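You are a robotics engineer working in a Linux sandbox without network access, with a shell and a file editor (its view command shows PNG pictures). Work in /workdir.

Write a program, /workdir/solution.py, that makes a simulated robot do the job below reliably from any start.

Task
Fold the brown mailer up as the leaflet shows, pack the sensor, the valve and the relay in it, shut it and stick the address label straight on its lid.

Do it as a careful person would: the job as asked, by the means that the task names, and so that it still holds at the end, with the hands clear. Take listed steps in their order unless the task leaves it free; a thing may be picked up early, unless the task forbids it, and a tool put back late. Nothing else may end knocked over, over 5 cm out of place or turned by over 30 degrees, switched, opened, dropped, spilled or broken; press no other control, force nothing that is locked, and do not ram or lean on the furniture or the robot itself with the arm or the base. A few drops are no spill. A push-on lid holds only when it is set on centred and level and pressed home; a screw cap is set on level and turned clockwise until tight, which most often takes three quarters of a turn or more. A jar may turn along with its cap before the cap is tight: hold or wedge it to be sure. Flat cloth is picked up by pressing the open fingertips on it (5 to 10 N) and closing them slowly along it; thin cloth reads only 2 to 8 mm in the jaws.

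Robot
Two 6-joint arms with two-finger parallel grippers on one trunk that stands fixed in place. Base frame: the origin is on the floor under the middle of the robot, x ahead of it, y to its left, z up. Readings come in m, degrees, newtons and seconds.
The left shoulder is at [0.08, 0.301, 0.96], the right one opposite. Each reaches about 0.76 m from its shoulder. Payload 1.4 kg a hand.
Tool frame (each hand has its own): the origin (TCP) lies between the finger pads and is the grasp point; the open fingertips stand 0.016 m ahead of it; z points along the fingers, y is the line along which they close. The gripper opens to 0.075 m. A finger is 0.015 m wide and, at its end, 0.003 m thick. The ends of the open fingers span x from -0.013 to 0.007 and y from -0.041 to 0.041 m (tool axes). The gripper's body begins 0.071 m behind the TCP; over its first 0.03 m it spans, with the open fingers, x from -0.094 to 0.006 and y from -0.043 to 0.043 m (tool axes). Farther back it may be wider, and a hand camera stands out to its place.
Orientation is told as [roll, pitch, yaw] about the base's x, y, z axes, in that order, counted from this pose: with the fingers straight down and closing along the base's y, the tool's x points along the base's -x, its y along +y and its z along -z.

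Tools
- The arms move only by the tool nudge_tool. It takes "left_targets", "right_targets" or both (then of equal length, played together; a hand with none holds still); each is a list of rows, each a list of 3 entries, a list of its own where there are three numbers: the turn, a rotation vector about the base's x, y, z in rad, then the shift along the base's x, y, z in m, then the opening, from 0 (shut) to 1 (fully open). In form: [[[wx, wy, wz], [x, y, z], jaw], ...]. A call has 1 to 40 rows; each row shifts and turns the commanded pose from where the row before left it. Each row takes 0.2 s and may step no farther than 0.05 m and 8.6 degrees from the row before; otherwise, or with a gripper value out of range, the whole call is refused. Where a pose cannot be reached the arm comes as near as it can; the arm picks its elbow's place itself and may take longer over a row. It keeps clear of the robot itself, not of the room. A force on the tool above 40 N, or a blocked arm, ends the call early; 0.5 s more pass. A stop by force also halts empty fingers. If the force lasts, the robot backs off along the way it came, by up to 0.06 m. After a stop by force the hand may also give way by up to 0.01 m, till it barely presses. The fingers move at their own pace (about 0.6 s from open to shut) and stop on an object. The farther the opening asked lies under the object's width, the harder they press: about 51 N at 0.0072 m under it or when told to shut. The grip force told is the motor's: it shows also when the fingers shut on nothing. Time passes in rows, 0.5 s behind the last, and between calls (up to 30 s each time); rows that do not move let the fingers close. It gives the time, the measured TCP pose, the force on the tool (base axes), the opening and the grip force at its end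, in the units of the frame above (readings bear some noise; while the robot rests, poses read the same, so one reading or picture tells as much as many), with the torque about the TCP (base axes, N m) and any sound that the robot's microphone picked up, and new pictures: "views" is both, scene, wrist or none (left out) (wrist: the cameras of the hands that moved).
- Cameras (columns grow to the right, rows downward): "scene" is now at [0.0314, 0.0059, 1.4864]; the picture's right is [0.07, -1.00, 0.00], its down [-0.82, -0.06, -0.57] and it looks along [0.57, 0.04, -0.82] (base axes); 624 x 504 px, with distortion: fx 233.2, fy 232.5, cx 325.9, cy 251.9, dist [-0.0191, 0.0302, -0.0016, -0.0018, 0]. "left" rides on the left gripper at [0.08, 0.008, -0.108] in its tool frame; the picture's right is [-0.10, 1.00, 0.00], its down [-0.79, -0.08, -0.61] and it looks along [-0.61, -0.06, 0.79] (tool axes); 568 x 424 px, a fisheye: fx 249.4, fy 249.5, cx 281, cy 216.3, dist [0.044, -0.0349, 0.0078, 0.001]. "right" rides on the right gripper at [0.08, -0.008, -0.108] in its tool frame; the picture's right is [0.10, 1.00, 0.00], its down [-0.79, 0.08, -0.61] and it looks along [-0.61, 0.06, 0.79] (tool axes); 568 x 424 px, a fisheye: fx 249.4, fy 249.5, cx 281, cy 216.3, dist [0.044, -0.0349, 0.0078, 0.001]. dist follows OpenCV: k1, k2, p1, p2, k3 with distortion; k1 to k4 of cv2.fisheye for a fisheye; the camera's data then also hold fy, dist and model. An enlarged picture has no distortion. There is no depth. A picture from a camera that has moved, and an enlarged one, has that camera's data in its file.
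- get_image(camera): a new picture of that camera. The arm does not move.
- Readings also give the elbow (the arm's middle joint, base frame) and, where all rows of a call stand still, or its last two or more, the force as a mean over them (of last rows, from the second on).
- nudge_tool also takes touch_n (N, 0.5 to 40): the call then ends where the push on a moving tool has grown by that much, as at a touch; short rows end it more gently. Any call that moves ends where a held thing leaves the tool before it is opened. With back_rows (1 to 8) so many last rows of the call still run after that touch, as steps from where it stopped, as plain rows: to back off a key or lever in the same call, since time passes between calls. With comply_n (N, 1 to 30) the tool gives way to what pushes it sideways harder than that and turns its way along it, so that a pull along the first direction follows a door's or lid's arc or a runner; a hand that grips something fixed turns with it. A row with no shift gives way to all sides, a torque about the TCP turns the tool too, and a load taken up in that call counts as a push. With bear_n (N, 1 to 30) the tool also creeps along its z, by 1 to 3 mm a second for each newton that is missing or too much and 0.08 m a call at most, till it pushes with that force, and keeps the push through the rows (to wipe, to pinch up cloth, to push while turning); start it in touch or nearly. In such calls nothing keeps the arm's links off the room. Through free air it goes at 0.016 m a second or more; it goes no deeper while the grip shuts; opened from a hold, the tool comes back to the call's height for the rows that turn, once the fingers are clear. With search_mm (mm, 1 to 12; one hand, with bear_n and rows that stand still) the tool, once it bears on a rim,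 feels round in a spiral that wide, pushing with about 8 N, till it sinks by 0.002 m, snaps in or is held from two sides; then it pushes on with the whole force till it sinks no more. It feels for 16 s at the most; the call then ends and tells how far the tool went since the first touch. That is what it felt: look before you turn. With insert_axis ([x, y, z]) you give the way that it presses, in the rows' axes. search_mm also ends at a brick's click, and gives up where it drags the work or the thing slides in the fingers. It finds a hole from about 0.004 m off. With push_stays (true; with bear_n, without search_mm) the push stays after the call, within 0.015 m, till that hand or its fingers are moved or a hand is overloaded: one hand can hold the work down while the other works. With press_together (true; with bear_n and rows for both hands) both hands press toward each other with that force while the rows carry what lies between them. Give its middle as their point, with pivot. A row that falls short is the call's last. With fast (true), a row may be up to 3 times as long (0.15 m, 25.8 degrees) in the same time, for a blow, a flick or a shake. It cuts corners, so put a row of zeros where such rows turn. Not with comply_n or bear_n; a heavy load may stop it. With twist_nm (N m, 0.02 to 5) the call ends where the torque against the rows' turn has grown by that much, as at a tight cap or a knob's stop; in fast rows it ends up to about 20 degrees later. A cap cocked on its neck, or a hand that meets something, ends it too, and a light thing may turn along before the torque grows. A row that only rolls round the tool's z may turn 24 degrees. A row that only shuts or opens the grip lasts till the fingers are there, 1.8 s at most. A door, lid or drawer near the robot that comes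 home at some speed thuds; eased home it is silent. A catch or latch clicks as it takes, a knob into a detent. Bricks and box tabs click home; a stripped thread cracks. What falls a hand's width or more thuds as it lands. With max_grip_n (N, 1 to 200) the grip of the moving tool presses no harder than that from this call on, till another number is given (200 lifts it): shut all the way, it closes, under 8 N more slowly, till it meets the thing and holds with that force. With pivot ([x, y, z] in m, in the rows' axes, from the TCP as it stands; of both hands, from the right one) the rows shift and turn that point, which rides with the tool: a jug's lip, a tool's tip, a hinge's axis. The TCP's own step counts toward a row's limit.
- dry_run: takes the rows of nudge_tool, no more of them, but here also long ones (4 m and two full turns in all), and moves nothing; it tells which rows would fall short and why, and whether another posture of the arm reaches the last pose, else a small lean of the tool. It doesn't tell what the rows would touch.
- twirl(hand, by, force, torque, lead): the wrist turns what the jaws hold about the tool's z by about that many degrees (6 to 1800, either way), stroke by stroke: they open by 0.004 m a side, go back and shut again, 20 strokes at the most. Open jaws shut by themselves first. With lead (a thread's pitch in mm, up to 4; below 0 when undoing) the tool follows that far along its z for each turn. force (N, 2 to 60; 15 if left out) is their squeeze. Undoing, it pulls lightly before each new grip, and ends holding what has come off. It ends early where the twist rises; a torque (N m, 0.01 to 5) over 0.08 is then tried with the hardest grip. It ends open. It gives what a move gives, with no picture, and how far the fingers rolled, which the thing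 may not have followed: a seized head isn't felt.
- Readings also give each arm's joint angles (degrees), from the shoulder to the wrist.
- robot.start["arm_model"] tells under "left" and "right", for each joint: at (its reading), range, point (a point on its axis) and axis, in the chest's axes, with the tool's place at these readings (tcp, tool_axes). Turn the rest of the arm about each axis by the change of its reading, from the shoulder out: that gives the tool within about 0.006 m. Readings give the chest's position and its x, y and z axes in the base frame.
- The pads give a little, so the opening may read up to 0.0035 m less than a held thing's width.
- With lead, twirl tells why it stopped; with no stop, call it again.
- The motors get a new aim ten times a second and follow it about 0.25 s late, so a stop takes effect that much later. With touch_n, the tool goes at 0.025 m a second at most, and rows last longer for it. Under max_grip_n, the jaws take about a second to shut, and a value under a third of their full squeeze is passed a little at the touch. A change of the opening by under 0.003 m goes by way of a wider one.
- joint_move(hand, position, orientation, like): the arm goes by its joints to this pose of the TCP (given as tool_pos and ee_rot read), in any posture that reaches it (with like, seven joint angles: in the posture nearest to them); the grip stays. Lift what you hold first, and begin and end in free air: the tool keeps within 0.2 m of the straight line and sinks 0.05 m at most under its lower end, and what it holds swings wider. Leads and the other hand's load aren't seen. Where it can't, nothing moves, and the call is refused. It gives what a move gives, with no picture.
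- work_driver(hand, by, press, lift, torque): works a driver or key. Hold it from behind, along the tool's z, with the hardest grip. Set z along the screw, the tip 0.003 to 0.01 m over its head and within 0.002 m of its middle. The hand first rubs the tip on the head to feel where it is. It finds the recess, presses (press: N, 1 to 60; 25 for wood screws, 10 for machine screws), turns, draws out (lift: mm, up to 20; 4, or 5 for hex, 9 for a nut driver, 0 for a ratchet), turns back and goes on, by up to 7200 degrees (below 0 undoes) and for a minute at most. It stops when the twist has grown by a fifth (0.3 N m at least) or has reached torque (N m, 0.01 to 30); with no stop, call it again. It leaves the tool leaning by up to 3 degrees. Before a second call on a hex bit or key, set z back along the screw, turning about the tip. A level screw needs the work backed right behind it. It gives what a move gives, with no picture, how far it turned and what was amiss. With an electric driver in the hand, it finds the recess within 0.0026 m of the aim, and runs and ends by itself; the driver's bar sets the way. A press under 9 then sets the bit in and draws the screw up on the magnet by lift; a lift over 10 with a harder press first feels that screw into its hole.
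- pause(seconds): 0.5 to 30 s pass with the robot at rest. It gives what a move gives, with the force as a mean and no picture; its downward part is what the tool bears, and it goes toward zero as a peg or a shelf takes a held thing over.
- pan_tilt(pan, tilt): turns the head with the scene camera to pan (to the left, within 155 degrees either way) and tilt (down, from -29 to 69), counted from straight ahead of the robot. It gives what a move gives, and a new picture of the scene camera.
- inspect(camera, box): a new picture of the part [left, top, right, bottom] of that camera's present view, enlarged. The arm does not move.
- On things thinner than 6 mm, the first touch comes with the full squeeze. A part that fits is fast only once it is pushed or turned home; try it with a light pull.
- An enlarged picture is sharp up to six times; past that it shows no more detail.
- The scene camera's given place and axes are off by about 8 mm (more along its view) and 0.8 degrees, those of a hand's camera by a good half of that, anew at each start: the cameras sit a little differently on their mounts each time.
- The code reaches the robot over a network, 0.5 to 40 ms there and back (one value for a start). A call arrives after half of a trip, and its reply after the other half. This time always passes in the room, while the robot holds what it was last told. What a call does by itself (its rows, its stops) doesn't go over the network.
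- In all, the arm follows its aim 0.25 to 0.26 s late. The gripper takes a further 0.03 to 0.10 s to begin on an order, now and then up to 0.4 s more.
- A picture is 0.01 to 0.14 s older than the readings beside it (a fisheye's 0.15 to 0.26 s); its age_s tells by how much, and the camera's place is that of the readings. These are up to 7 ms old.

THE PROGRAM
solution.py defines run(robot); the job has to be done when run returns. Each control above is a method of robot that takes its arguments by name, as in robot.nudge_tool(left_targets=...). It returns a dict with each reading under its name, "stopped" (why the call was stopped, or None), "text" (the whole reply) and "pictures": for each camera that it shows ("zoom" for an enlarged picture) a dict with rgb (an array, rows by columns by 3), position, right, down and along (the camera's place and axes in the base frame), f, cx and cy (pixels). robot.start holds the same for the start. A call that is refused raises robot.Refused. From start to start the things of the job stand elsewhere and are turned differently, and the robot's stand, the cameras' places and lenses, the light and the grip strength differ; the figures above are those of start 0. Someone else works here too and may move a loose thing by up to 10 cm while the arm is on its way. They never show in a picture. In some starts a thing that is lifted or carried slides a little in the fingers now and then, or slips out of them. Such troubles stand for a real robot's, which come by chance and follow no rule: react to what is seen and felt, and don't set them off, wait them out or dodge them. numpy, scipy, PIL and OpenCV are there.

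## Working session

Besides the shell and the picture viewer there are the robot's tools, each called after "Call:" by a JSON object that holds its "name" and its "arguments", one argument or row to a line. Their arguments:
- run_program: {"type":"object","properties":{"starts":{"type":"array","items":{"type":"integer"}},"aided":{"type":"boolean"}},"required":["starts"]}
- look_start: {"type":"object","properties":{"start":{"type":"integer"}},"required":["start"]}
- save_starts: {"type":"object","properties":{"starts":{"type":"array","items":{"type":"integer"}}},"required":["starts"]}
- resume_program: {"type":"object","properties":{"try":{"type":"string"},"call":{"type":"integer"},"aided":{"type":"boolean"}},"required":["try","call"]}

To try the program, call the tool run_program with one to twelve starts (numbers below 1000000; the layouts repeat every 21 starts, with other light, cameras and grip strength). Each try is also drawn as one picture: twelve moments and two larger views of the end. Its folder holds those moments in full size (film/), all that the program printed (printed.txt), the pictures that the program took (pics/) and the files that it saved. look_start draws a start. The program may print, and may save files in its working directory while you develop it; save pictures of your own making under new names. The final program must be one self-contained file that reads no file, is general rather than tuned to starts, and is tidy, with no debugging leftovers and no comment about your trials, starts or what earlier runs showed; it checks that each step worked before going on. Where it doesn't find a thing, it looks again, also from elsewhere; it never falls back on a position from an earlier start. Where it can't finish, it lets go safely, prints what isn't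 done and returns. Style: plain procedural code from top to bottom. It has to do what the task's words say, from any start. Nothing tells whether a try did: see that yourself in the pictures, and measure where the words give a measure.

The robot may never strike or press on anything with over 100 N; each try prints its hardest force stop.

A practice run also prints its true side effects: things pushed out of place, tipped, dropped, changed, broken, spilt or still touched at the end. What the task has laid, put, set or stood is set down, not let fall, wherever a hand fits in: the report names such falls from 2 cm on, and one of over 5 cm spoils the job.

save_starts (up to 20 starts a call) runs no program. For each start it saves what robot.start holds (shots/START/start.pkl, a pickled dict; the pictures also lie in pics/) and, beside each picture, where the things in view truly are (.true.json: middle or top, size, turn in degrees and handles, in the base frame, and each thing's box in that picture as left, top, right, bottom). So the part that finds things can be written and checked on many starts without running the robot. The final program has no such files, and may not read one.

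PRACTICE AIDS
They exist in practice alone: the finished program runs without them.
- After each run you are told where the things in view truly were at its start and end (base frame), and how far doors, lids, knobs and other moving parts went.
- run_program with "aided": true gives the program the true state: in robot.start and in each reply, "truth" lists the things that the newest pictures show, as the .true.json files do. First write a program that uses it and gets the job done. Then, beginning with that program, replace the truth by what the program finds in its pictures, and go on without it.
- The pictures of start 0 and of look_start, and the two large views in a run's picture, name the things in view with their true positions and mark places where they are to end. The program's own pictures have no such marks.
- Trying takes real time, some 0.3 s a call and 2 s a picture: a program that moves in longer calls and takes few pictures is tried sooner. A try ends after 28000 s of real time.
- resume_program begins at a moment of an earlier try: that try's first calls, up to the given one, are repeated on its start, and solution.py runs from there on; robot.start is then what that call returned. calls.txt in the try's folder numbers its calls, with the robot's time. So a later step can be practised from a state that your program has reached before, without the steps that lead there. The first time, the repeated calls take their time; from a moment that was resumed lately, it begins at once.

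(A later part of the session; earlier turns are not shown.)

```bash
cd /workdir; cat src/c_see.py src/d_move.py
```

```text
# ---------------------------------------------------------------- pictures

def camera_pose(pic):
    T = shift(1000 * np.array(pic['position']))
    u, _, v = np.linalg.svd(np.column_stack([pic['right'], pic['down'], pic['along']]))
    T[:3, :3] = u @ v
    return T


def project(pic, p):
    """Pixels of points given in the camera's axes."""
    x, y, z = np.moveaxis(p, -1, 0)
    k = pic.get('dist')
    if 'fish' in str(pic.get('model')):
        r = np.hypot(x, y) + 1e-9
        t = np.minimum(np.arctan2(r, z), 1.6)
        g = t * (1 + k[0] * t ** 2 + k[1] * t ** 4 + k[2] * t ** 6 + k[3] * t ** 8) / r
        x, y = x * g, y * g
    else:
        x, y = x / np.maximum(z, 1), y / np.maximum(z, 1)
        if k is not None:
            r = np.minimum(x * x + y * y, 4)
            g = 1 + k[0] * r + k[1] * r * r
            x, y = x * g + 2 * k[2] * x * y + k[3] * (r + 2 * x * x), y * g + k[2] * (r + 2 * y * y) + 2 * k[3] * x * y
    return np.stack([pic['cx'] + pic['f'] * x, pic['cy'] + pic.get('fy', pic['f']) * y], -1)


def sample(image, px):
    return cv2.remap(image, px.astype(np.float32), None, cv2.INTER_LINEAR, borderValue=0)


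def prepare(pic):
    """Adds to a picture how brown each pixel is, how much like the table, and where it shows anything."""
    rgb = pic['rgb'].astype(np.float32)
    red, green, blue = np.moveaxis(cv2.GaussianBlur(rgb, (0, 0), 0.8) + 4, -1, 0)
    warm, mid = np.log(red / blue), np.log(green / blue)
    valid = np.ones(warm.shape, np.uint8)
    if 'fish' in str(pic.get('model')):
        valid[:] = 0
        cv2.circle(valid, (int(pic['cx']), int(pic['cy'])), 268, 1, -1)
    grey = (valid > 0) & (blue > 50) & (warm < 0.1) & (warm > -0.45)
    if grey.any():
        warm, mid = warm - np.median(warm[grey]), mid - np.median(mid[grey])
    pic['brown'] = ((warm > 0.3) & (warm < 1.15) & (mid > 0.42 * warm) & (mid < 0.8 * warm)).astype(np.float32)
    ratio = np.median((blue / red)[pic['brown'] > 0]) if pic['brown'].any() else 0.55
    pic['pale'] = rgb[..., 2] - 0.8 * ratio * rgb[..., 0]
    pic['red'] = cv2.GaussianBlur(rgb[..., 0] - 0.4 * rgb[..., 2], (0, 0), 1)
    pic['warm'], pic['valid'] = warm, cv2.erode(valid, np.ones((5, 5), np.uint8), borderValue=0)
    return pic


def mailer_mask(pic, T, poses, scale=1):
    """The pixels that the mailer covers, with T leading from its axes to the camera's."""
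    mask = np.zeros(np.multiply(pic['valid'].shape, scale), np.uint8)
    for name, (points, _) in RIMS.items():
        px = np.clip(project(pic, at(T @ poses[name], np.concatenate([points, points.mean(0)[None]]))), -3000, 3000)
        for face in ((px + 0.5) * scale - 0.5) * 8:
            cv2.fillPoly(mask, [face.astype(np.int32)], 1, shift=3)
    return mask


def match_outline(pic, T, folds, reach):
    """Pairs points of the mailer's outline with the nearest border between card and background in the picture."""
    poses = panel_poses(folds)
    mask = mailer_mask(pic, T, poses, 2).astype(np.float32)
    names, points, px, normal = [], [], [], []
    for name, (rim, way) in RIMS.items():
        p = project(pic, at(T @ poses[name], rim))
        n = unit(project(pic, at(T @ poses[name], rim + way)) - p)[..., ::-1] * [1, -1]
        plus, minus = (sample(mask, (p + k * n) * 2 + 0.5) for k in (2.5, -2.5))
        n = n * np.sign(minus - plus)[..., None]
        outer = (np.sum((p - p[::-1]) * n, -1) > 0) & (abs(minus - plus) > 0.9)
        outer &= sample(mask, (p + 7 * n) * 2 + 0.5) < 0.1
        names += [name] * outer.sum()
        points.append(rim[outer]), px.append(p[outer]), normal.append(n[outer])
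    names, points, px, normal = np.array(names), np.vstack(points), np.vstack(px), np.vstack(normal)
    if len(px) == 0:
        return names, points, px, normal, 0
    steps = np.arange(-reach - 6, reach + 6.1, 0.5)
    line = px[:, None] + steps[:, None] * normal[:, None]
    pale, brown, valid = (sample(pic[k].astype(np.float32), line) for k in ('pale', 'brown', 'valid'))
    i = np.arange(12, len(steps) - 12)
    rise = (pale[:, i + 2] - pale[:, i - 2]) / (pale[:, i + 5] + 10).clip(10)
    good = (brown[:, i - 12] > 0.5) & (brown[:, i + 7] < 0.5) & (brown[:, i + 12] < 0.5) & (valid[:, i + 5] * valid[:, i - 12] > 0.9)
    rise = np.where(good & (rise > 0.1), pale[:, i + 2] - pale[:, i - 2], 0)
    best = np.argmax(rise / (1 + (steps[i] / reach) ** 2), 1)
    rows = np.arange(len(px))
    found = (rise[rows, best] > 0) & (best > 0) & (best < len(i) - 1)
    near = i[best][:, None] + np.arange(-3, 4)
    slope = (pale[rows[:, None], near + 1] - pale[rows[:, None], near - 1]).clip(1e-3) ** 2
    offset = (steps[near] * slope).sum(1) / slope.sum(1)
    seen = int(((valid[:, len(steps) // 2] > 0.9) & (brown[:, len(steps) // 2 - 12] > 0.5)).sum())
    return names[found], points[found], (px + offset[:, None] * normal)[found], normal[found], seen


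def match_lines(pic, T, folds, reach):
    """Pairs points of the creases, cuts and slots in view with the nearest dark lines in the picture."""
    poses = panel_poses(folds)
    lines = [line for line in LINES if all(abs(folds.get(name, 0)) < 8 for name in line[1])]
    if not lines:
        return np.array([], str), np.zeros((0, 3)), np.zeros((0, 2)), np.zeros((0, 2)), 0
    names = np.array([panel for panel, _, p in lines for _ in p])
    points = np.vstack([p for _, _, p in lines])
    here, along, across = (np.vstack([at(poses[panel], p + unit(p[1] - p[0]) @ R) for panel, _, p in lines])
                           for R in (np.zeros((3, 3)), np.eye(3), turn(Z, 90)[:3, :3]))
    px, along, across = (project(pic, at(T, p)) for p in (here, along, across))
    along = unit(along - px)
    normal = along[:, ::-1] * [1, -1]
    scale = abs(np.sum((across - px) * normal, 1))
    steps = np.arange(-reach - 1, reach + 1.1, 0.5)
    line = px[:, None] + steps[:, None] * normal[:, None]
    flank = (np.maximum(3, 5 * scale)[:, None] * normal)[:, None]
    middle, one, other = (sum(sample(pic['red'], line + k * flank + j * along[:, None]) for j in (-2, 0, 2)) for k in (0, 1, -1))
    clear = np.min([sample(pic['brown'] * pic['valid'], line + k * flank) for k in (1.3, -1.3)], 0) > 0.9
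    depth = np.where(clear, 1 - middle / np.minimum(one, other).clip(10), 0)
    best = np.argmax(depth / (1 + (steps / reach) ** 2), 1)
    deepest = depth[np.arange(len(px)), best]
    weight = (depth - 0.5 * deepest[:, None]).clip(0) * (abs(steps - steps[best, None]) < 2 + 3 * scale[:, None])
    offset = weight @ steps / (weight.sum(1) + 1e-9)
    seen = clear[:, len(steps) // 2] & (scale > 0.5) & ~hidden(here, inv(T)[:3, 3], poses)
    found = seen & (deepest > 0.05) & (best > 0) & (best < len(steps) - 1)
    return names[found], points[found], (px + offset[:, None] * normal)[found], normal[found], int(seen.sum())


def match(pic, T, folds, reach):
    edges, lines = match_outline(pic, T, folds, reach), match_lines(pic, T, folds, min(reach, 10))
    if reach > 12:
        return edges
    return (*[np.concatenate(pair) for pair in zip(edges[:4], lines[:4])], edges[4] + lines[4])


def outline_misses(pic, T, folds, pairs):
    names, points, px, normal, _ = pairs
    poses = panel_poses(folds)
    moved = np.empty_like(points)
    for name in set(names):
        moved[names == name] = at(poses[name], points[names == name])
    return np.sum((project(pic, at(T, moved)) - px) * normal, 1)


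def fit_shape(pic, explain, spread):
    """Finds rough numbers v, within three times their spread, for which the mailer covers the brown of a picture."""
    worth = pic['brown'] - 0.4

    def score(v):
        (T,), folds = explain(v)
        return (mailer_mask(pic, T, panel_poses(folds)) * worth).sum() - 30 * np.sum((v / spread) ** 2)

    v = np.zeros(len(spread))
    for size in (1, 0.5, 0.25, 0.12):
        for step in size * np.diag(spread)[spread > 1.9]:
            v = max((v + k * step for k in (0, 1, -1, 2, -2)), key=score)
    return v


def fit_outline(pics, explain, spread, reaches, start=0):
    """Finds the numbers v, each about as large as its spread, for which explain(v) lays the mailer on the pictures.

    explain gives the mailer's pose in each camera, and its folds. Returned are v and the share of the
    outline in view that fits.
    """
    spread = np.asarray(spread, float)
    v = np.zeros(len(spread)) + start

    def misses(v):
        poses, folds = explain(v)
        return np.concatenate([outline_misses(p, T, folds, m) for p, T, m in zip(pics, poses, matches)])

    for reach in reaches:
        poses, folds = explain(v)
        matches = [match(p, T, folds, reach) for p, T in zip(pics, poses)]
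        miss = misses(v)
        J = np.column_stack([(misses(v + 0.05 * e) - miss) / 0.05 for e in np.eye(len(v))])
        step = np.zeros(len(v))
        for width in reach * np.array([1, 0.6, 0.4, 0.3, 0.25, 0.25]):
            weight = 1 / (1 + ((miss + J @ step) / width) ** 2) ** 2 / (4 * width) ** 2
            information = J.T @ (J * weight[:, None])
            step = -np.linalg.solve(information + np.diag(spread ** -2), J.T @ (weight * miss) + v / spread ** 2)
        v = v + step
    return v, (abs(misses(v)) < 1.3).sum() / max(sum(m[4] for m in matches), 100)


# ---------------------------------------------------------------- moving the arms

LOW = np.array([-148, -88, 15, -88, 2, -118.0])
HIGH = np.array([173, 118, 175, 88, 178, 118.0])
STIFFNESS = np.radians([80, 80, 80, 10, 10, 10]) * 1000  # N mm a degree
FRICTION = np.array([0.35, 1.15, 0.9, 0.85, 0.65, 0.62])  # degrees by which a joint trails its command
TIP = np.array([0, 0, 16.0])
OPEN = 75.0


class Failed(Exception):
    """A step did not work."""


def require(condition, trouble):
    if not condition:
        raise Failed(trouble)


def call(name, **arguments):
    reply = getattr(S['robot'], name)(**arguments)
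    if 'left_tool_pos' in reply:
        S['reply'] = reply
    return reply


def begin(robot):
    S.update(robot=robot, reply=robot.start, box=np.eye(4), folds={}, scene=np.eye(4), place=None, carried=None, pinch=None)
    for h in SIDE:
        T = read_pose(h, robot.start)
        S[h] = dict(command=T, q=joints_for(h, T), lead=np.zeros(6), offsets=np.zeros(6), local=np.zeros(6),
                    trim=np.zeros(6), jaw=OPEN, way=way(T), mount=MOUNT[h])


def read_joints(h):
    return joints_for(h, read_pose(h, S['reply']))


def tool_pose(h):
    """Where the hand truly is."""
    return twist_at(forward(h, read_joints(h) + S[h]['offsets']), S[h]['local'])


def twist_at(T, v):
    """A tool pose shifted by v[:3] and turned by v[3:] about its tip, in base axes."""
    return shift(v[:3]) @ turn(v[3:], np.linalg.norm(v[3:]), at(T, TIP)) @ T


def gap(h):
    return 1000 * S['reply'][h + '_finger_gap']


def way(pose, point=TIP, force=(0, 0, 0), jaw=None, free=False):
    """A pose to pass, with the force that the tool's point is to push with; a free one is reached joint by joint."""
    return dict(pose=pose, point=np.array(point, float), force=np.array(force, float), jaw=jaw, free=free)


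def aim(place, fingers, closing, point=TIP, force=(0, 0, 0), frame=None, **more):
    """The way that puts a point of the tool at a place; everything is given in the mailer's axes or another frame."""
    frame = S['box'] if frame is None else frame
    z = unit(fingers)
    y = unit(closing - z * (z @ closing))
    T = np.eye(4)
    T[:3, :3] = np.column_stack([np.cross(y, z), y, z])
    return way(frame @ shift(place) @ T @ shift(-np.array(point)), point, frame[:3, :3] @ force, **more)


def shifted(w, by=(0, 0, 0), force=None, frame=None, **more):
    """The same way, moved along the mailer's axes or with another force."""
    R = (S['box'] if frame is None else frame)[:3, :3]
    return {**w, 'pose': shift(R @ by) @ w['pose'], 'force': w['force'] if force is None else R @ force,
            'jaw': None, 'free': False, **more}


def margin(h, pose):
    """By how many degrees the joints stay inside their ranges."""
    q = joints_for(h, pose) - S[h]['offsets']
    return min((q - LOW).min(), (HIGH - q).min(), q[2] - 20)


def leeway(h, pose, trunk=193):
    """How much room a pose leaves at the joints, over the table and before the trunk; 3 mm count as a degree."""
    x, y, z = np.vstack([chain(h, joints_for(h, pose))[0][3:5], at(pose, [[88, 0, -120], [-96, 45, -70], [-96, -45, -70]])]).T
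    ahead = np.where(abs(y) > 230, 99, x - trunk + 20 * (z > 1010))
    return min(margin(h, pose), (z.min() - TABLE - 13) / 3, ahead.min() / 3)


def between(h, a, b, step):
    """The ways of single rows from a to b."""
    start, end = at(a['pose'], b['point']), at(b['pose'], b['point'])
    spin = rotvec(b['pose'] @ inv(a['pose']))
    qa, qb = joints_for(h, a['pose']), joints_for(h, b['pose'])
    angle = np.linalg.norm(qb - qa) if b['free'] else np.linalg.norm(spin)
    n = int(max(np.linalg.norm(end - start) / step, angle / min(7.5, 0.6 * step),
                np.linalg.norm(b['force'] - a['force']) / 2.5)) + 1
    ways = []
    for t in np.arange(1, n + 1) / n:
        pose = (forward(h, qa + t * (qb - qa)) if b['free'] else
                shift(t * (end - start)) @ turn(spin, t * np.linalg.norm(spin), start) @ a['pose'])
        ways.append({**b, 'pose': pose, 'force': a['force'] + t * (b['force'] - a['force'])})
    return ways


def command_for(h, w):
    """The command that brings the soft, rubbing joints to a way."""
    arm = S[h]
    q = joints_for(h, twist_at(w['pose'], arm['trim'] - arm['local'])) - arm['offsets']
    arm['lead'] = np.clip(arm['lead'] + 8 * (q - arm['q']), -FRICTION, FRICTION)
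    arm['q'], arm['way'] = q, w
    points, axes, T = chain(h, q)
    load = np.cross(axes, at(T, w['point']) - points) @ w['force'] / STIFFNESS
    return forward(h, np.clip(q + arm['lead'] + load, LOW + 0.5, HIGH - 0.5))


def move(step=30, rest=0, options=None, **ways):
    """Takes one or both hands along their ways, by about step mm a row; two hands keep in time way by way."""
    goals = []
    for i in range(max(map(len, ways.values()))):
        paths = {h: between(h, S[h]['way'], w[i], step) if i < len(w) else [S[h]['way']] for h, w in ways.items()}
        n = max(map(len, paths.values()))
        for k in range(n):
            goals.append({})
            for h, path in paths.items():
                w = path[-(-(k + 1) * len(path) // n) - 1]
                S[h]['jaw'] = S[h]['jaw'] if w['jaw'] is None else w['jaw']
                goals[-1][h] = command_for(h, w), S[h]['jaw']
    return play(goals + goals[-1:] * rest, options or {}, 2 if step <= 15 else 0)


def play(goals, options, bumps):
    """Sends the hands through commanded poses and openings, going on after so many stops; returns all that the robot said."""
    said = ''
    while goals:
        rows, reached = {h: [] for h in goals[0]}, []
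        command = {h: S[h]['command'] for h in rows}
        for i, goal in enumerate(goals):
            steps = {h: np.r_[(T - command[h])[:3, 3], rotvec(T @ inv(command[h]))] for h, (T, _) in goal.items()}
            parts = int(max(max(np.linalg.norm(v[:3]) / 49, np.linalg.norm(v[3:]) / 8.5) for v in steps.values())) + 1
            if len(reached) + parts > 40:
                break
            for _ in range(parts):
                for h, v in steps.items():
                    rows[h].append([list(np.radians(v[3:] / parts)), list(v[:3] / parts / 1000), goal[h][1] / OPEN])
                    command[h] = shift(v[:3] / parts) @ turn(v[3:], np.linalg.norm(v[3:]) / parts, command[h][:3, 3]) @ command[h]
                reached.append((i, dict(command)))
        reply = call('nudge_tool', **{h + '_targets': r for h, r in rows.items()}, **options)
        said += reply['text']
        cut = re.search(r'(?:stopped in|as the arm can:) row (\d+)', reply['text'])
        row = int(cut[1]) - 1 if cut else len(reached) - 1
        for h in rows:
            before, goal = reached[row - 1][1][h] if row else S[h]['command'], reached[row][1][h]
            short = re.search(h + r' hand out of reach.*?short by ([\d.]+) m and ([\d.]+) deg', reply['text'])
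            S[h]['command'] = stopped_short(before, goal, short) if short else goal
        if 'out of reach' in reply['text'] and not reply['stopped']:
            require(all(apart(S[h]['command'], goals[reached[row][0]][h][0]) < 70 for h in rows), 'a hand cannot get to its place')
        goals = goals[reached[row][0] + (not reply['stopped']):]
        if reply['stopped']:
            goals = [{h: (S[h]['command'], S[h]['jaw']) for h in SIDE} | goal for goal in goals]
            for h in SIDE:
                S[h]['command'] = read_pose(h, reply)
            bumps -= 'held thing left' not in reply['stopped']
            require(bumps >= 0, 'a move ended short: ' + reply['stopped'])
    return said


def apart(a, b):
    """How far two poses are apart, with 3 mm for each degree."""
    return np.linalg.norm((b - a)[:3, 3]) + 3 * np.linalg.norm(rotvec(b @ inv(a)))


def stopped_short(a, b, short):
    """Where the command stands after a row from a to b has fallen short."""
    t = np.clip(1 - (1000 * float(short[1]) + 3 * float(short[2])) / (apart(a, b) + 1e-9), 0, 1)
    spin = rotvec(b @ inv(a))
    return shift(t * (b - a)[:3, 3]) @ turn(spin, t * np.linalg.norm(spin), a[:3, 3]) @ a


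def miss(h):
    """How far the tool's point is from its way, in the mailer's axes."""
    w = S[h]['way']
    return S['box'][:3, :3].T @ (at(tool_pose(h), w['point']) - at(w['pose'], w['point']))


def where(h, point=None):
    """The place of a point of the tool in the mailer's axes."""
    return at(inv(S['box']) @ tool_pose(h), S[h]['way']['point'] if point is None else point)


def settle(h, axes=(1, 1, 1), close=0.8, tries=3):
    """Corrects the command till the hand is on its way along the given axes of the mailer."""
    for _ in range(tries):
        off = S['box'][:3, :3] @ (miss(h) * axes)
        tilt = rotvec(tool_pose(h) @ inv(S[h]['way']['pose']))
        if np.linalg.norm(off) < close:
            return
        S[h]['trim'] = np.clip(S[h]['trim'] - 0.7 * np.r_[off, tilt], -25, 25)
        move(**{h: [S[h]['way']]})


def approach(h, ways):
    """Goes along ways twice, the second time corrected by what the hand has missed their end by."""
    move(step=8, **{h: ways})
    S[h]['trim'][:3] -= S['box'][:3, :3] @ miss(h)
    move(step=8, **{h: ways})


def travel(**ways):
    """Takes hands through free air."""
    for h in ways:
        S[h]['trim'] = np.zeros(6)
    move(step=45, **{h: [{**w, 'free': True} for w in path] for h, path in ways.items()})


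def parked(h):
    return way(shift(270, 400 * SIDE[h], 960) @ DOWN, jaw=OPEN)


def ready(h):
    """The way over the table from which a hand goes out to the parts."""
    return way(shift(330, min(330, S['edge'] - 110) if h == 'left' else -330, 920) @ DOWN)


def aside(h):
    """The way on which an arm hides nothing of the table."""
    return way(shift(200, 470 * SIDE[h], 1010) @ turn(Z, 30 * SIDE[h]) @ DOWN, jaw=OPEN)
```

```bash
cd /workdir; cat src/e_find.py src/j_job.py; cat dev/dbg.py
```

```text
# ---------------------------------------------------------------- finding the mailer, and where the hands truly are

MOUNT = {'left': twist(np.array([79.8, 7.9, -107.3, -28.43, -31.37, 91.77])),
         'right': twist(np.array([79.8, -7.9, -107.3, -30.55, -27.72, 81.10]))}
FINGER_EDGE = np.array([(6.5, 44.5, -8), (6, 40, 16), (6, 37.5, 16), (-6, 37.5, 16), (-27, 38, -8)])


def picture(camera):
    call('pause', seconds=0.5)
    return prepare(dict(call('get_image', camera=camera)['pictures'][camera]))


def scene_camera(pic):
    return camera_pose(pic) @ S['scene']


def hand_camera(h):
    return tool_pose(h) @ S[h]['mount']


def enlarged(place, half):
    """An enlarged picture of what the scene camera sees round a place."""
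    view = S['view']
    p = at(inv(scene_camera(view)), place)
    u, v = project(view, p)
    size = view['f'] * half / p[2]
    height, width = view['rgb'].shape[:2]
    box = np.clip([u - size, v - 0.8 * size, u + size, v + 0.8 * size], 0, [width - 1, height - 1] * 2)
    return prepare(dict(call('inspect', camera='scene', box=[int(b) for b in box])['pictures']['zoom']))


def from_above(pic, camera, image, height=0, scale=3):
    """An image of a camera laid on the table's plane; rows run along x and columns along y, scale mm each."""
    x, y = np.mgrid[100:900:scale, -700:700:scale].astype(float)
    return sample(image, project(pic, at(inv(camera), np.stack([x, y, np.full_like(x, TABLE + height)], -1))))


def find_blank(pic):
    """The pose of the flat blank, by trying its shape at every turn."""
    brown = from_above(pic, scene_camera(pic), pic['brown'], scale=5)
    brown = np.pad(2 * brown - 1, 70, constant_values=-1)
    best = (-1e9, None)
    for yaw in range(0, 360, 4):
        shape = np.zeros((141, 141), np.float32)
        for _, _, _, outline in PANELS.values():
            corners = np.array(outline) @ turn(Z, yaw)[:2, :2].T / 5 + 70
            cv2.fillPoly(shape, [np.round(corners[:, ::-1]).astype(np.int32)], 1)
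        _, score, _, (j, i) = cv2.minMaxLoc(cv2.matchTemplate(brown, shape, cv2.TM_CCORR))
        if score / shape.sum() > best[0]:
            best = (score / shape.sum(), flat_pose(100 + 5 * i, -700 + 5 * j, yaw))
    return best[1] if best[0] > 0.3 else None


def fit_mount(h, pic):
    """The hand camera's place on the hand, from the open fingertips in front of the card."""
    rgb = pic['rgb'].astype(np.float32)
    red = rgb[..., 0] - 0.8 * rgb[..., 2]
    t = np.r_[np.arange(0.1, 0.95, 0.07), 1.3, 1.5, 1.7, np.arange(3.1, 3.95, 0.07)]
    edge = np.column_stack([np.interp(t, range(5), c) for c in FINGER_EDGE.T])
    ahead = np.column_stack([np.interp(t + 0.01, range(5), c) for c in FINGER_EDGE.T])
    edge, ahead = (np.vstack([e, e * [1, -1, 1]]) for e in (edge, ahead))
    v = np.zeros(3)

    def pixels(v, points=edge):
        return project(pic, at(inv(shift(v) @ MOUNT[h]), points))

    for reach in (14, 10, 5, 3, 3):
        px = pixels(v)
        normal = unit(pixels(v, ahead) - px)[:, ::-1] * [-1, 1] * np.sign(edge[:, 1:2])
        steps = np.arange(-reach, reach + 0.1, 0.25)
        line = px[:, None] + steps[:, None] * normal[:, None]
        rise = (sample(red, line + normal[:, None]) - sample(red, line - normal[:, None])).clip(0)
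        rise *= (rise > 0.6 * rise.max(1, keepdims=True)) & (abs(steps - steps[rise.argmax(1), None]) < 2)
        good = rise.max(1) > 0.4 * np.percentile(rise.max(1), 80)
        found = px + normal * ((rise @ steps) / (rise.sum(1) + 1e-9))[:, None]
        fit = least_squares(lambda v: np.r_[np.sum((pixels(v) - found) * normal, 1)[good], v / 10], v,
                            loss='cauchy', f_scale=reach / 5)
        v = fit.x
    return shift(v) @ MOUNT[h] if (abs(fit.fun) < 1).sum() > 0.7 * len(edge) else None


def sight(pic, camera, box):
    """The flat blank's pose in a camera, from a guess that may be some degrees off."""
    pivot = shift(0, 0, -200 if 'dist' in pic else 0)

    def explain(v):
        return [inv(camera @ pivot @ twist(v) @ inv(pivot)) @ box], {}

    v, share = fit_outline([pic], explain, [15] * 3 + [4] * 3, (40, 40, 30, 20, 12, 7, 4, 3, 3))
    return explain(v)[0][0] if share > 0.5 else None


def find_mailer():
    """Finds the flat blank with the scene camera, and by it that camera's true height and tilt."""
    for pan, tilt in ((0, 58), (15, 50), (-15, 64)):
        S['view'] = prepare(dict(call('pan_tilt', pan=pan, tilt=tilt)['pictures']['scene']))
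        box = find_blank(S['view'])
        if box is None:
            continue
        pic = enlarged(at(box, [0, 70, 0]), 330)
        T = sight(pic, scene_camera(pic), box)
        if T is not None:
            S['box'] = box
            return pic, T
    raise Failed('the flat mailer is not to be seen')


def calibrate(scene_pic, scene_sight):
    """Finds the offsets of all joints and the cameras' true places from views of the flat blank."""
    views = []
    centre = at(S['box'], [0, 30, 0])
    for h, s in SIDE.items():
        mounts = []
        for yaw, lean, height in ((20, (0, 0), 70), (80, (0, -0.3), 90), (-35, (0.3, -0.2), 100), (45, (0.1, 0), 60)):
            frame = flat_pose(np.clip(centre[0], 380, 440), s * max(s * centre[1] + 20, -30), -s * yaw)
            travel(**{h: [aim([-40, 0, height], [lean[0], s * lean[1], -1], Y, frame=frame, jaw=OPEN)]})
            pic = picture(h)
            mounts.append(fit_mount(h, pic))
            T = sight(pic, hand_camera(h), S['box'])
            if T is not None:
                views.append((h, read_joints(h), T))
        travel(**{h: [aside(h)]})
        mounts = [m for m in mounts if m is not None]
        if not mounts or sum(v[0] == h for v in views) < 2:
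            raise Failed('the %s camera does not show the blank and the fingers' % h)
        S[h]['mount'] = shift(np.median([m[:3, 3] for m in mounts], 0) - MOUNT[h][:3, 3]) @ MOUNT[h]

    def misses(v):
        box = S['box'] @ flat_pose(*v[:3], 0)
        scene = inv(camera_pose(scene_pic)) @ box @ inv(scene_sight)
        out = [scene[:3, 3] / 6, rotvec(scene) / 0.5, v[3:] / 2]
        for h, q, T in views:
            seen = box @ inv(S[h]['mount'] @ T)
            told = forward(h, q + (v[3:9] if h == 'left' else v[9:]))
            out += [(seen - told)[:3, 3] / 1.5, rotvec(seen @ inv(told)) / [0.4, 0.4, 0.8], (seen - forward(h, q))[:3, 3] / 10]
        return np.concatenate(out)

    fit = least_squares(misses, np.zeros(15), loss='soft_l1')
    v = fit.x
    S['box'] = S['box'] @ flat_pose(*v[:3], 0)
    S['scene'] = inv(camera_pose(scene_pic)) @ S['box'] @ inv(scene_sight)
    for h, offsets in (('left', v[3:9]), ('right', v[9:])):
        S[h]['offsets'] = offsets
        S[h]['way'] = way(forward(h, S[h]['q'] + offsets))
    debug('calibration', v[3:9], v[9:], [S[h]['mount'][:3, 3] - MOUNT[h][:3, 3] for h in SIDE], round(np.sqrt(np.mean(fit.fun ** 2)), 2), len(views))


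def look(h=None, moved=3, unsure=None, half=290, needed=True):
    """Updates the mailer's pose and unsure folds from the scene camera, or these and the hand's pose from its camera.

    Returns the share of the outline that fits; a needed look fails where that is small.
    """
    unsure = unsure or {}
    pic = picture(h) if h else enlarged(at(S['box'], [0, 40, 60]), half)
    if h:
        S[h]['local'] = np.zeros(6)
    camera = tool_pose(h) if h else scene_camera(pic)

    def state(v):
        folds = {**S['folds'], **{name: S['folds'].get(name, 0) + a for name, a in zip(unsure, v[9:])}}
        return S['box'] @ flat_pose(*v[:3], 0), folds

    def explain(v):
        box, folds = state(v)
        return [inv(twist_at(camera, v[3:9]) @ S[h]['mount'] if h else camera @ twist(v[3:9])) @ box], folds

    own = np.array([1.5, 1.5, 2, 0.6, 0.6, 1] if h else [0.3] * 3 + [0.03] * 3)
    share, v = 0, None
    for far, loose in ((moved, 1), (moved, 5)) if h else ((moved, 1), (20, 1), (50, 1)):
        spread = np.r_[far, far, min(far / 2.5, 12), loose * own, list(unsure.values())]
        fit = (fit_outline([pic], explain, spread, (30, 20) * (loose > 1) + (20, 12, 7, 4, 3, 3)) if h else
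               fit_outline([pic], explain, spread, (12, 7, 4, 3, 3), fit_shape(pic, explain, spread)))
        if v is None or fit[1] > share + 0.1:
            v, share = fit
        if share > (0.8 if h else 0.6):
            break
    debug('look', h or '', v[:3], v[3:9] if h else dict(zip(unsure, [round(state(v)[1][k]) for k in unsure])), round(share, 2), overlay=(pic, explain(v)[0][0], state(v)[1]))
    if share > 0.4:
        S['box'], S['folds'] = state(v)
        if h:
            S[h]['local'] = v[3:9]
    if h:
        S[h]['way'] = {**S[h]['way'], 'pose': twist_at(forward(h, S[h]['q'] + S[h]['offsets']), S[h]['local'] - S[h]['trim'])}
    require(share > 0.4 or not needed, 'the mailer does not look as it should')
    return share


# ---------------------------------------------------------------- the job

def survey():
    travel(**{h: [aside(h)] for h in SIDE})
    calibrate(*find_mailer())
    S['view'] = picture('scene')
    look(moved=3, half=330)
    find_table()
    S['parts'] = {}
    find_parts(*PARTS)
    map_room(S['parts'].values())


def fold_back_ear(h):
    crease_back_ear(h)
    check(**{'back_ear' + LETTER[h]: 35})
    require(fold('back_ear' + LETTER[h]) > 70, 'a back ear does not stay up')


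def fold_front_wall():
    if fold('front') < 6:
        start_front_crease()
        check(front=4)
        require(fold('front') > 5, 'the front wall does not stay off the table')
    crease_front()
    check(front=8, front_earL=15, front_earR=15)
    require(fold('front') > 72, 'the front wall does not stay up')


def fold_front_ear(h):
    crease_front_ear(h)
    check(front=3, **{'front_ear' + LETTER[h]: 35})
    require(fold('front_ear' + LETTER[h]) > 65, 'a front ear does not stay in')


def first_hand():
    return 'right' if S['place'][1, 3] > 35 else 'left'


def raise_first_flap():
    h = first_hand()
    crease_side(h)
    lift(**{h: OPEN, OTHER[h]: 36})
    check(**{'outer' + LETTER[h]: 18})
    require(fold('outer' + LETTER[h]) > 28, 'a side flap does not stay up')


def fold_side(first):
    h = first_hand() if first else OTHER[first_hand()]
    if fold('top' + LETTER[h]) == 0:
        S['clicked'] = roll_side(h, raise_back(OTHER[h]) if first else crease_side(h))
    check(10, back=4, lid=3)
    if not S['clicked']:
        S['clicked'] = press_side(h)
        require(check(back=3, lid=3) > 0.62 or S['clicked'], 'a side wall does not stay down')


def place_box():
    S['place'] = S['later']
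    drag_box(S['place'])


def fold_wings():
    turn_wings()
    check(10, lid=4, wingL=15, wingR=15)
    require(min(fold('wingL'), fold('wingR')) > 35, 'a wing does not stay in')


def fold_wing(h):
    flatten_wing(h)
    check(10, lid=4, **{'wing' + LETTER[h]: 15})
    require(fold('wing' + LETTER[h]) > 80, 'a wing does not stay square to the lid')


def fold_tuck():
    hold = hold_rim()
    turn_tuck(hold)
    tip_lid(hold)
    check(12, back=3, lid=6, tuck=6)
    require(fold('tuck') > 35, 'the tuck flap does not stay bent')


def shut_lid():
    hold = hold_rim()
    if lid_angle() < 68:
        tuck_in(hold)
    else:
        travel(left=[shifted(on_lid(lid_angle(), -10, 0, 66), [-20, 0, 60], jaw=66)])
    press_lid(hold)
    see_lid()
    require(lid_angle() > SHUT, 'the lid does not stay shut')


def stick_label():
    if S['pinch']:
        lay_label()
    press_label()


# Each step: what it does, its function and arguments, and the folds that are unsure when it has failed.
STEPS = (('finding the things', survey, [], []),
         ('placing the blank', place_blank, [], []),
         ('the left back ear', fold_back_ear, ['left'], ['back_earL']),
         ('the front wall', fold_front_wall, [], ['front', 'front_earL', 'front_earR']),
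         ('the right back ear', fold_back_ear, ['right'], ['back_earR']),
         ('the left front ear', fold_front_ear, ['left'], ['front_earL']),
         ('the right front ear', fold_front_ear, ['right'], ['front_earR']),
         ('the first side flap', raise_first_flap, [], ['outerL', 'outerR']),
         ('the first side wall', fold_side, [True], ['back']),
         ('the second side wall', fold_side, [False], ['back']),
         ('placing the box', place_box, [], []),
         *[('packing the ' + name, pack, [name], []) for name in SLOTS],
         ('placing the packed box', place_box, [], []),
         ('the wings', fold_wings, [], ['lid', 'wingL', 'wingR']),
         ('the left wing', fold_wing, ['left'], ['wingL']),
         ('the right wing', fold_wing, ['right'], ['wingR']),
         ('the tuck flap', fold_tuck, [], ['lid', 'tuck']),
         ('shutting the lid', shut_lid, [], []),
         ('taking the label', take_label, [], []),
         ('sticking the label on', stick_label, [], []))


def withdraw():
    """Puts a carried part back, lets go of the card and parks the hands; the label stays between the fingers."""
    for h in SIDE:
        S[h].update(trim=np.zeros(6), local=np.zeros(6))
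        S[h]['way'] = way(tool_pose(h))
    if S['carried'] and gap(S['carried'][0]) > 10:
        h, part, slant = S['carried']
        move(step=15, **{h: [shifted(S[h]['way'], max(0, 100 - where(h)[2]) * Z), gripping(part, slant, 90)]})
        lower(h, part, slant)
    ways = {}
    for h in SIDE:
        w = {**S[h]['way'], 'jaw': 0 if h == 'right' and S['pinch'] else min(gap(h) + 18, OPEN)}
        up = np.clip(220 - where(h)[2], 0, 120)
        ways[h] = [w] * 3 + [backed(w, up / 4), shifted(backed(w, up / 4), [-up / 3 * SIDE[h], 0, up])]
    move(step=15, **ways)
    travel(**{h: [parked(h) | {'jaw': None}] for h in SIDE})


def look_anew(unsure):
    """Finds the mailer and its unsure folds again, and brings it back to its place."""
    if fold('lid') > 15 and not unsure:
        look(moved=15, unsure={'lid': 10}, needed=False)
        see_lid()
    elif S['place'] is not None:
        check(15, **dict.fromkeys(unsure, 35))
        if apart(S['box'], S['place']) > 45 and fold('front') > 70:
            drag_box(S['place'])
        elif apart(S['box'], S['place']) > 45 and S['folds']:
            slide_to(station(S['place']), 1)


def attempt(step, arguments, unsure):
    """Does a step, three times at the most; tells whether it worked."""
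    for again in (False, True, True):
        try:
            if again:
                withdraw()
                look_anew(unsure)
            step(*arguments)
            return True
        except Exception as trouble:
            debug(traceback.format_exc())
            print('Trouble:', trouble)
    return False


def overlay(pic,T,folds,up=1):
    im=cv2.resize(pic['rgb'],None,fx=up,fy=up,interpolation=cv2.INTER_CUBIC); im=np.clip(im*(225/np.percentile(im,95)),0,255).astype('u1').copy(); poses=panel_poses(folds)
    for name,(rim,_) in RIMS.items():
        p=project(pic,at(T@poses[name],rim.mean(0))); cv2.polylines(im,[(np.clip((p+.5)*up-.5,-3000,3000)*8).astype('i4')],True,(255,0,255),1,cv2.LINE_AA,3)
    for p in match(pic,T,folds,3)[2]: cv2.circle(im,tuple(((p+.5)*up).astype(int)),1,(0,255,0),-1)
    return im
def sheet(I,cols=3,w=None,out='/workdir/scratch/m.png'):
    w=w or I[0].shape[1]; h=int(w*I[0].shape[0]/I[0].shape[1]); I=[cv2.resize(i,(w,h),interpolation=cv2.INTER_AREA) for i in I]; I+=[I[0]*0]*(-len(I)%cols)
    cv2.imwrite(out,np.vstack([np.hstack(I[i:i+cols]) for i in range(0,len(I),cols)])[...,::-1])
import pickle,zlib,base64,traceback,time
np.set_printoptions(precision=1,suppress=True,linewidth=200)
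D=dict(n=0,k=0,truth={})
_call=call
def call(name,**kw):
    r=_call(name,**kw); D['n']+=1
    if not D.get('sur') and not D.get('replay'):
        with open('log.pkl','ab') as f: pickle.dump((name,{**r,'pictures':{k:{**p,'rgb':cv2.imencode('.png',p['rgb'])[1]} for k,p in (r.get('pictures') or {}).items()}}),f)
    if r.get('truth'): D['truth']={t['name'].replace('brown mailer ',''):t for t in r['truth']}; D['tn']=D['n']
    ex=[l for l in r.get('text','').split('\n') if l and name=='nudge_tool' and not l.startswith(('left_','right_','time','chest','head','left joint','right joint'))]
    if ex: print('  !',D['n'],ex)
    return r
_ov=overlay
def debug(*a,overlay=None):
    print('[%d]'%D['n'],*a,end='')
    if overlay and 'rgb' in overlay[0]:
        cv2.imwrite('o%03d.jpg'%D['n'],_ov(*overlay)[...,::-1])
        pickle.dump(({k:v for k,v in overlay[0].items() if k not in('brown','pale','warm','valid','red')},*overlay[1:]),open('o%03d.pkl'%D['n'],'wb'))
    print(' '+truths() if D.get('tn')==D['n'] else '')
def truths():
    T=D['truth']; o=' '.join('%s=%.0f'%(k.replace('left ','L').replace('right ','R').replace(' wall','').replace(' ',''),v['now']) for k,v in T.items() if abs(v.get('now',0))>0.7)
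    if 'brown mailer' in T: t=T['brown mailer']; o+=' box%s y%.0f t%d'%(at(inv(S['box']),np.array(t['centre'])*1000).round(0),wrap(t['yaw']-heading(S['box'])),t['tilt'])
    return '| '+o
def rep(h,tag=''):
    print('[%d]'%D['n'],tag,h[0],'at',where(h),'miss',miss(h),'rot',S['box'][:3,:3].T@rotvec(tool_pose(h)@inv(S[h]['way']['pose'])),'F',S['box'][:3,:3].T@S['reply'][h+'_contact_force'],'gap %.1f grip %.0f'%(gap(h),S['reply'][h+'_gripper_force']))
def peek(tag='',cam='scene',c=(0,0,30),half=170):
    if D.get('sur'): call('inspect')
    elif cam=='scene': p=enlarged(at(S['box'],c),half)
    else: p=picture(cam)
    debug(tag)
    if not D.get('sur') and not D.get('replay'): cv2.imwrite('o%03d.jpg'%D['n'],np.clip(p['rgb'][...,::-1]*(225/np.percentile(p['rgb'],95)),0,255).astype("u1"))
def checkpoint(name):
    st={k:v for k,v in S.items() if k not in('robot','reply','view')}; st['view']={k:(v if k!='rgb' else np.zeros(v.shape,'u1')) for k,v in S['view'].items() if k not in('brown','pale','warm','valid','red')}
    st['reply']={k:v for k,v in S['reply'].items() if k not in('pictures','truth')}
    open('ck_%s.txt'%name,'w').write(base64.b64encode(zlib.compress(pickle.dumps(st))).decode()); print('CHECKPOINT',name,'call',D['n'],'t',S['reply']['time'])
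    open('ck_%s.n'%name,'w').write(str(D['n']))
def restore(robot):
    t,n=STATE[min(STATE,key=lambda t:abs(t-robot.start['time']))]; S.update(pickle.loads(zlib.decompress(base64.b64decode(t)))); S['robot']=robot; D['n']=n
_print=print
def print(*a,**k):
    if D.get('sur') or D.get('replay') or not D.get('file'): return _print(*a,**k)
    if a and str(a[0]).startswith(('Trouble','The label')): _print(D['n'],*[str(x)[:90] for x in a])
    with open('dbg.txt','a') as f: _print(*a,**k,file=f)
def parts_truth():
    T=D['truth']; b=T.get('brown mailer')
    if not b: return ''
    B=flat_pose(b['centre'][0]*1000,b['centre'][1]*1000,b['yaw'])
    return [(k[0],at(inv(B),np.array(T[k]['centre'])*1000).round().tolist(),round(wrap(T[k]['yaw']-b['yaw'])),round(T[k]['tilt'])) for k in PARTS if k in T and np.linalg.norm(np.subtract(T[k]['centre'],b['centre']))<0.15]

_move=move
def move(step=30,rest=0,options=None,**ways):
    for h,ws in ways.items():
        m=min((margin(h,w['pose']),i) for i,w in enumerate(ws))
        if m[0]<-1: print('  margin',D['n']+1,h,round(m[0]),m[1],joints_for(h,ws[m[1]]['pose']).round())
    return _move(step,rest,options,**ways)
```

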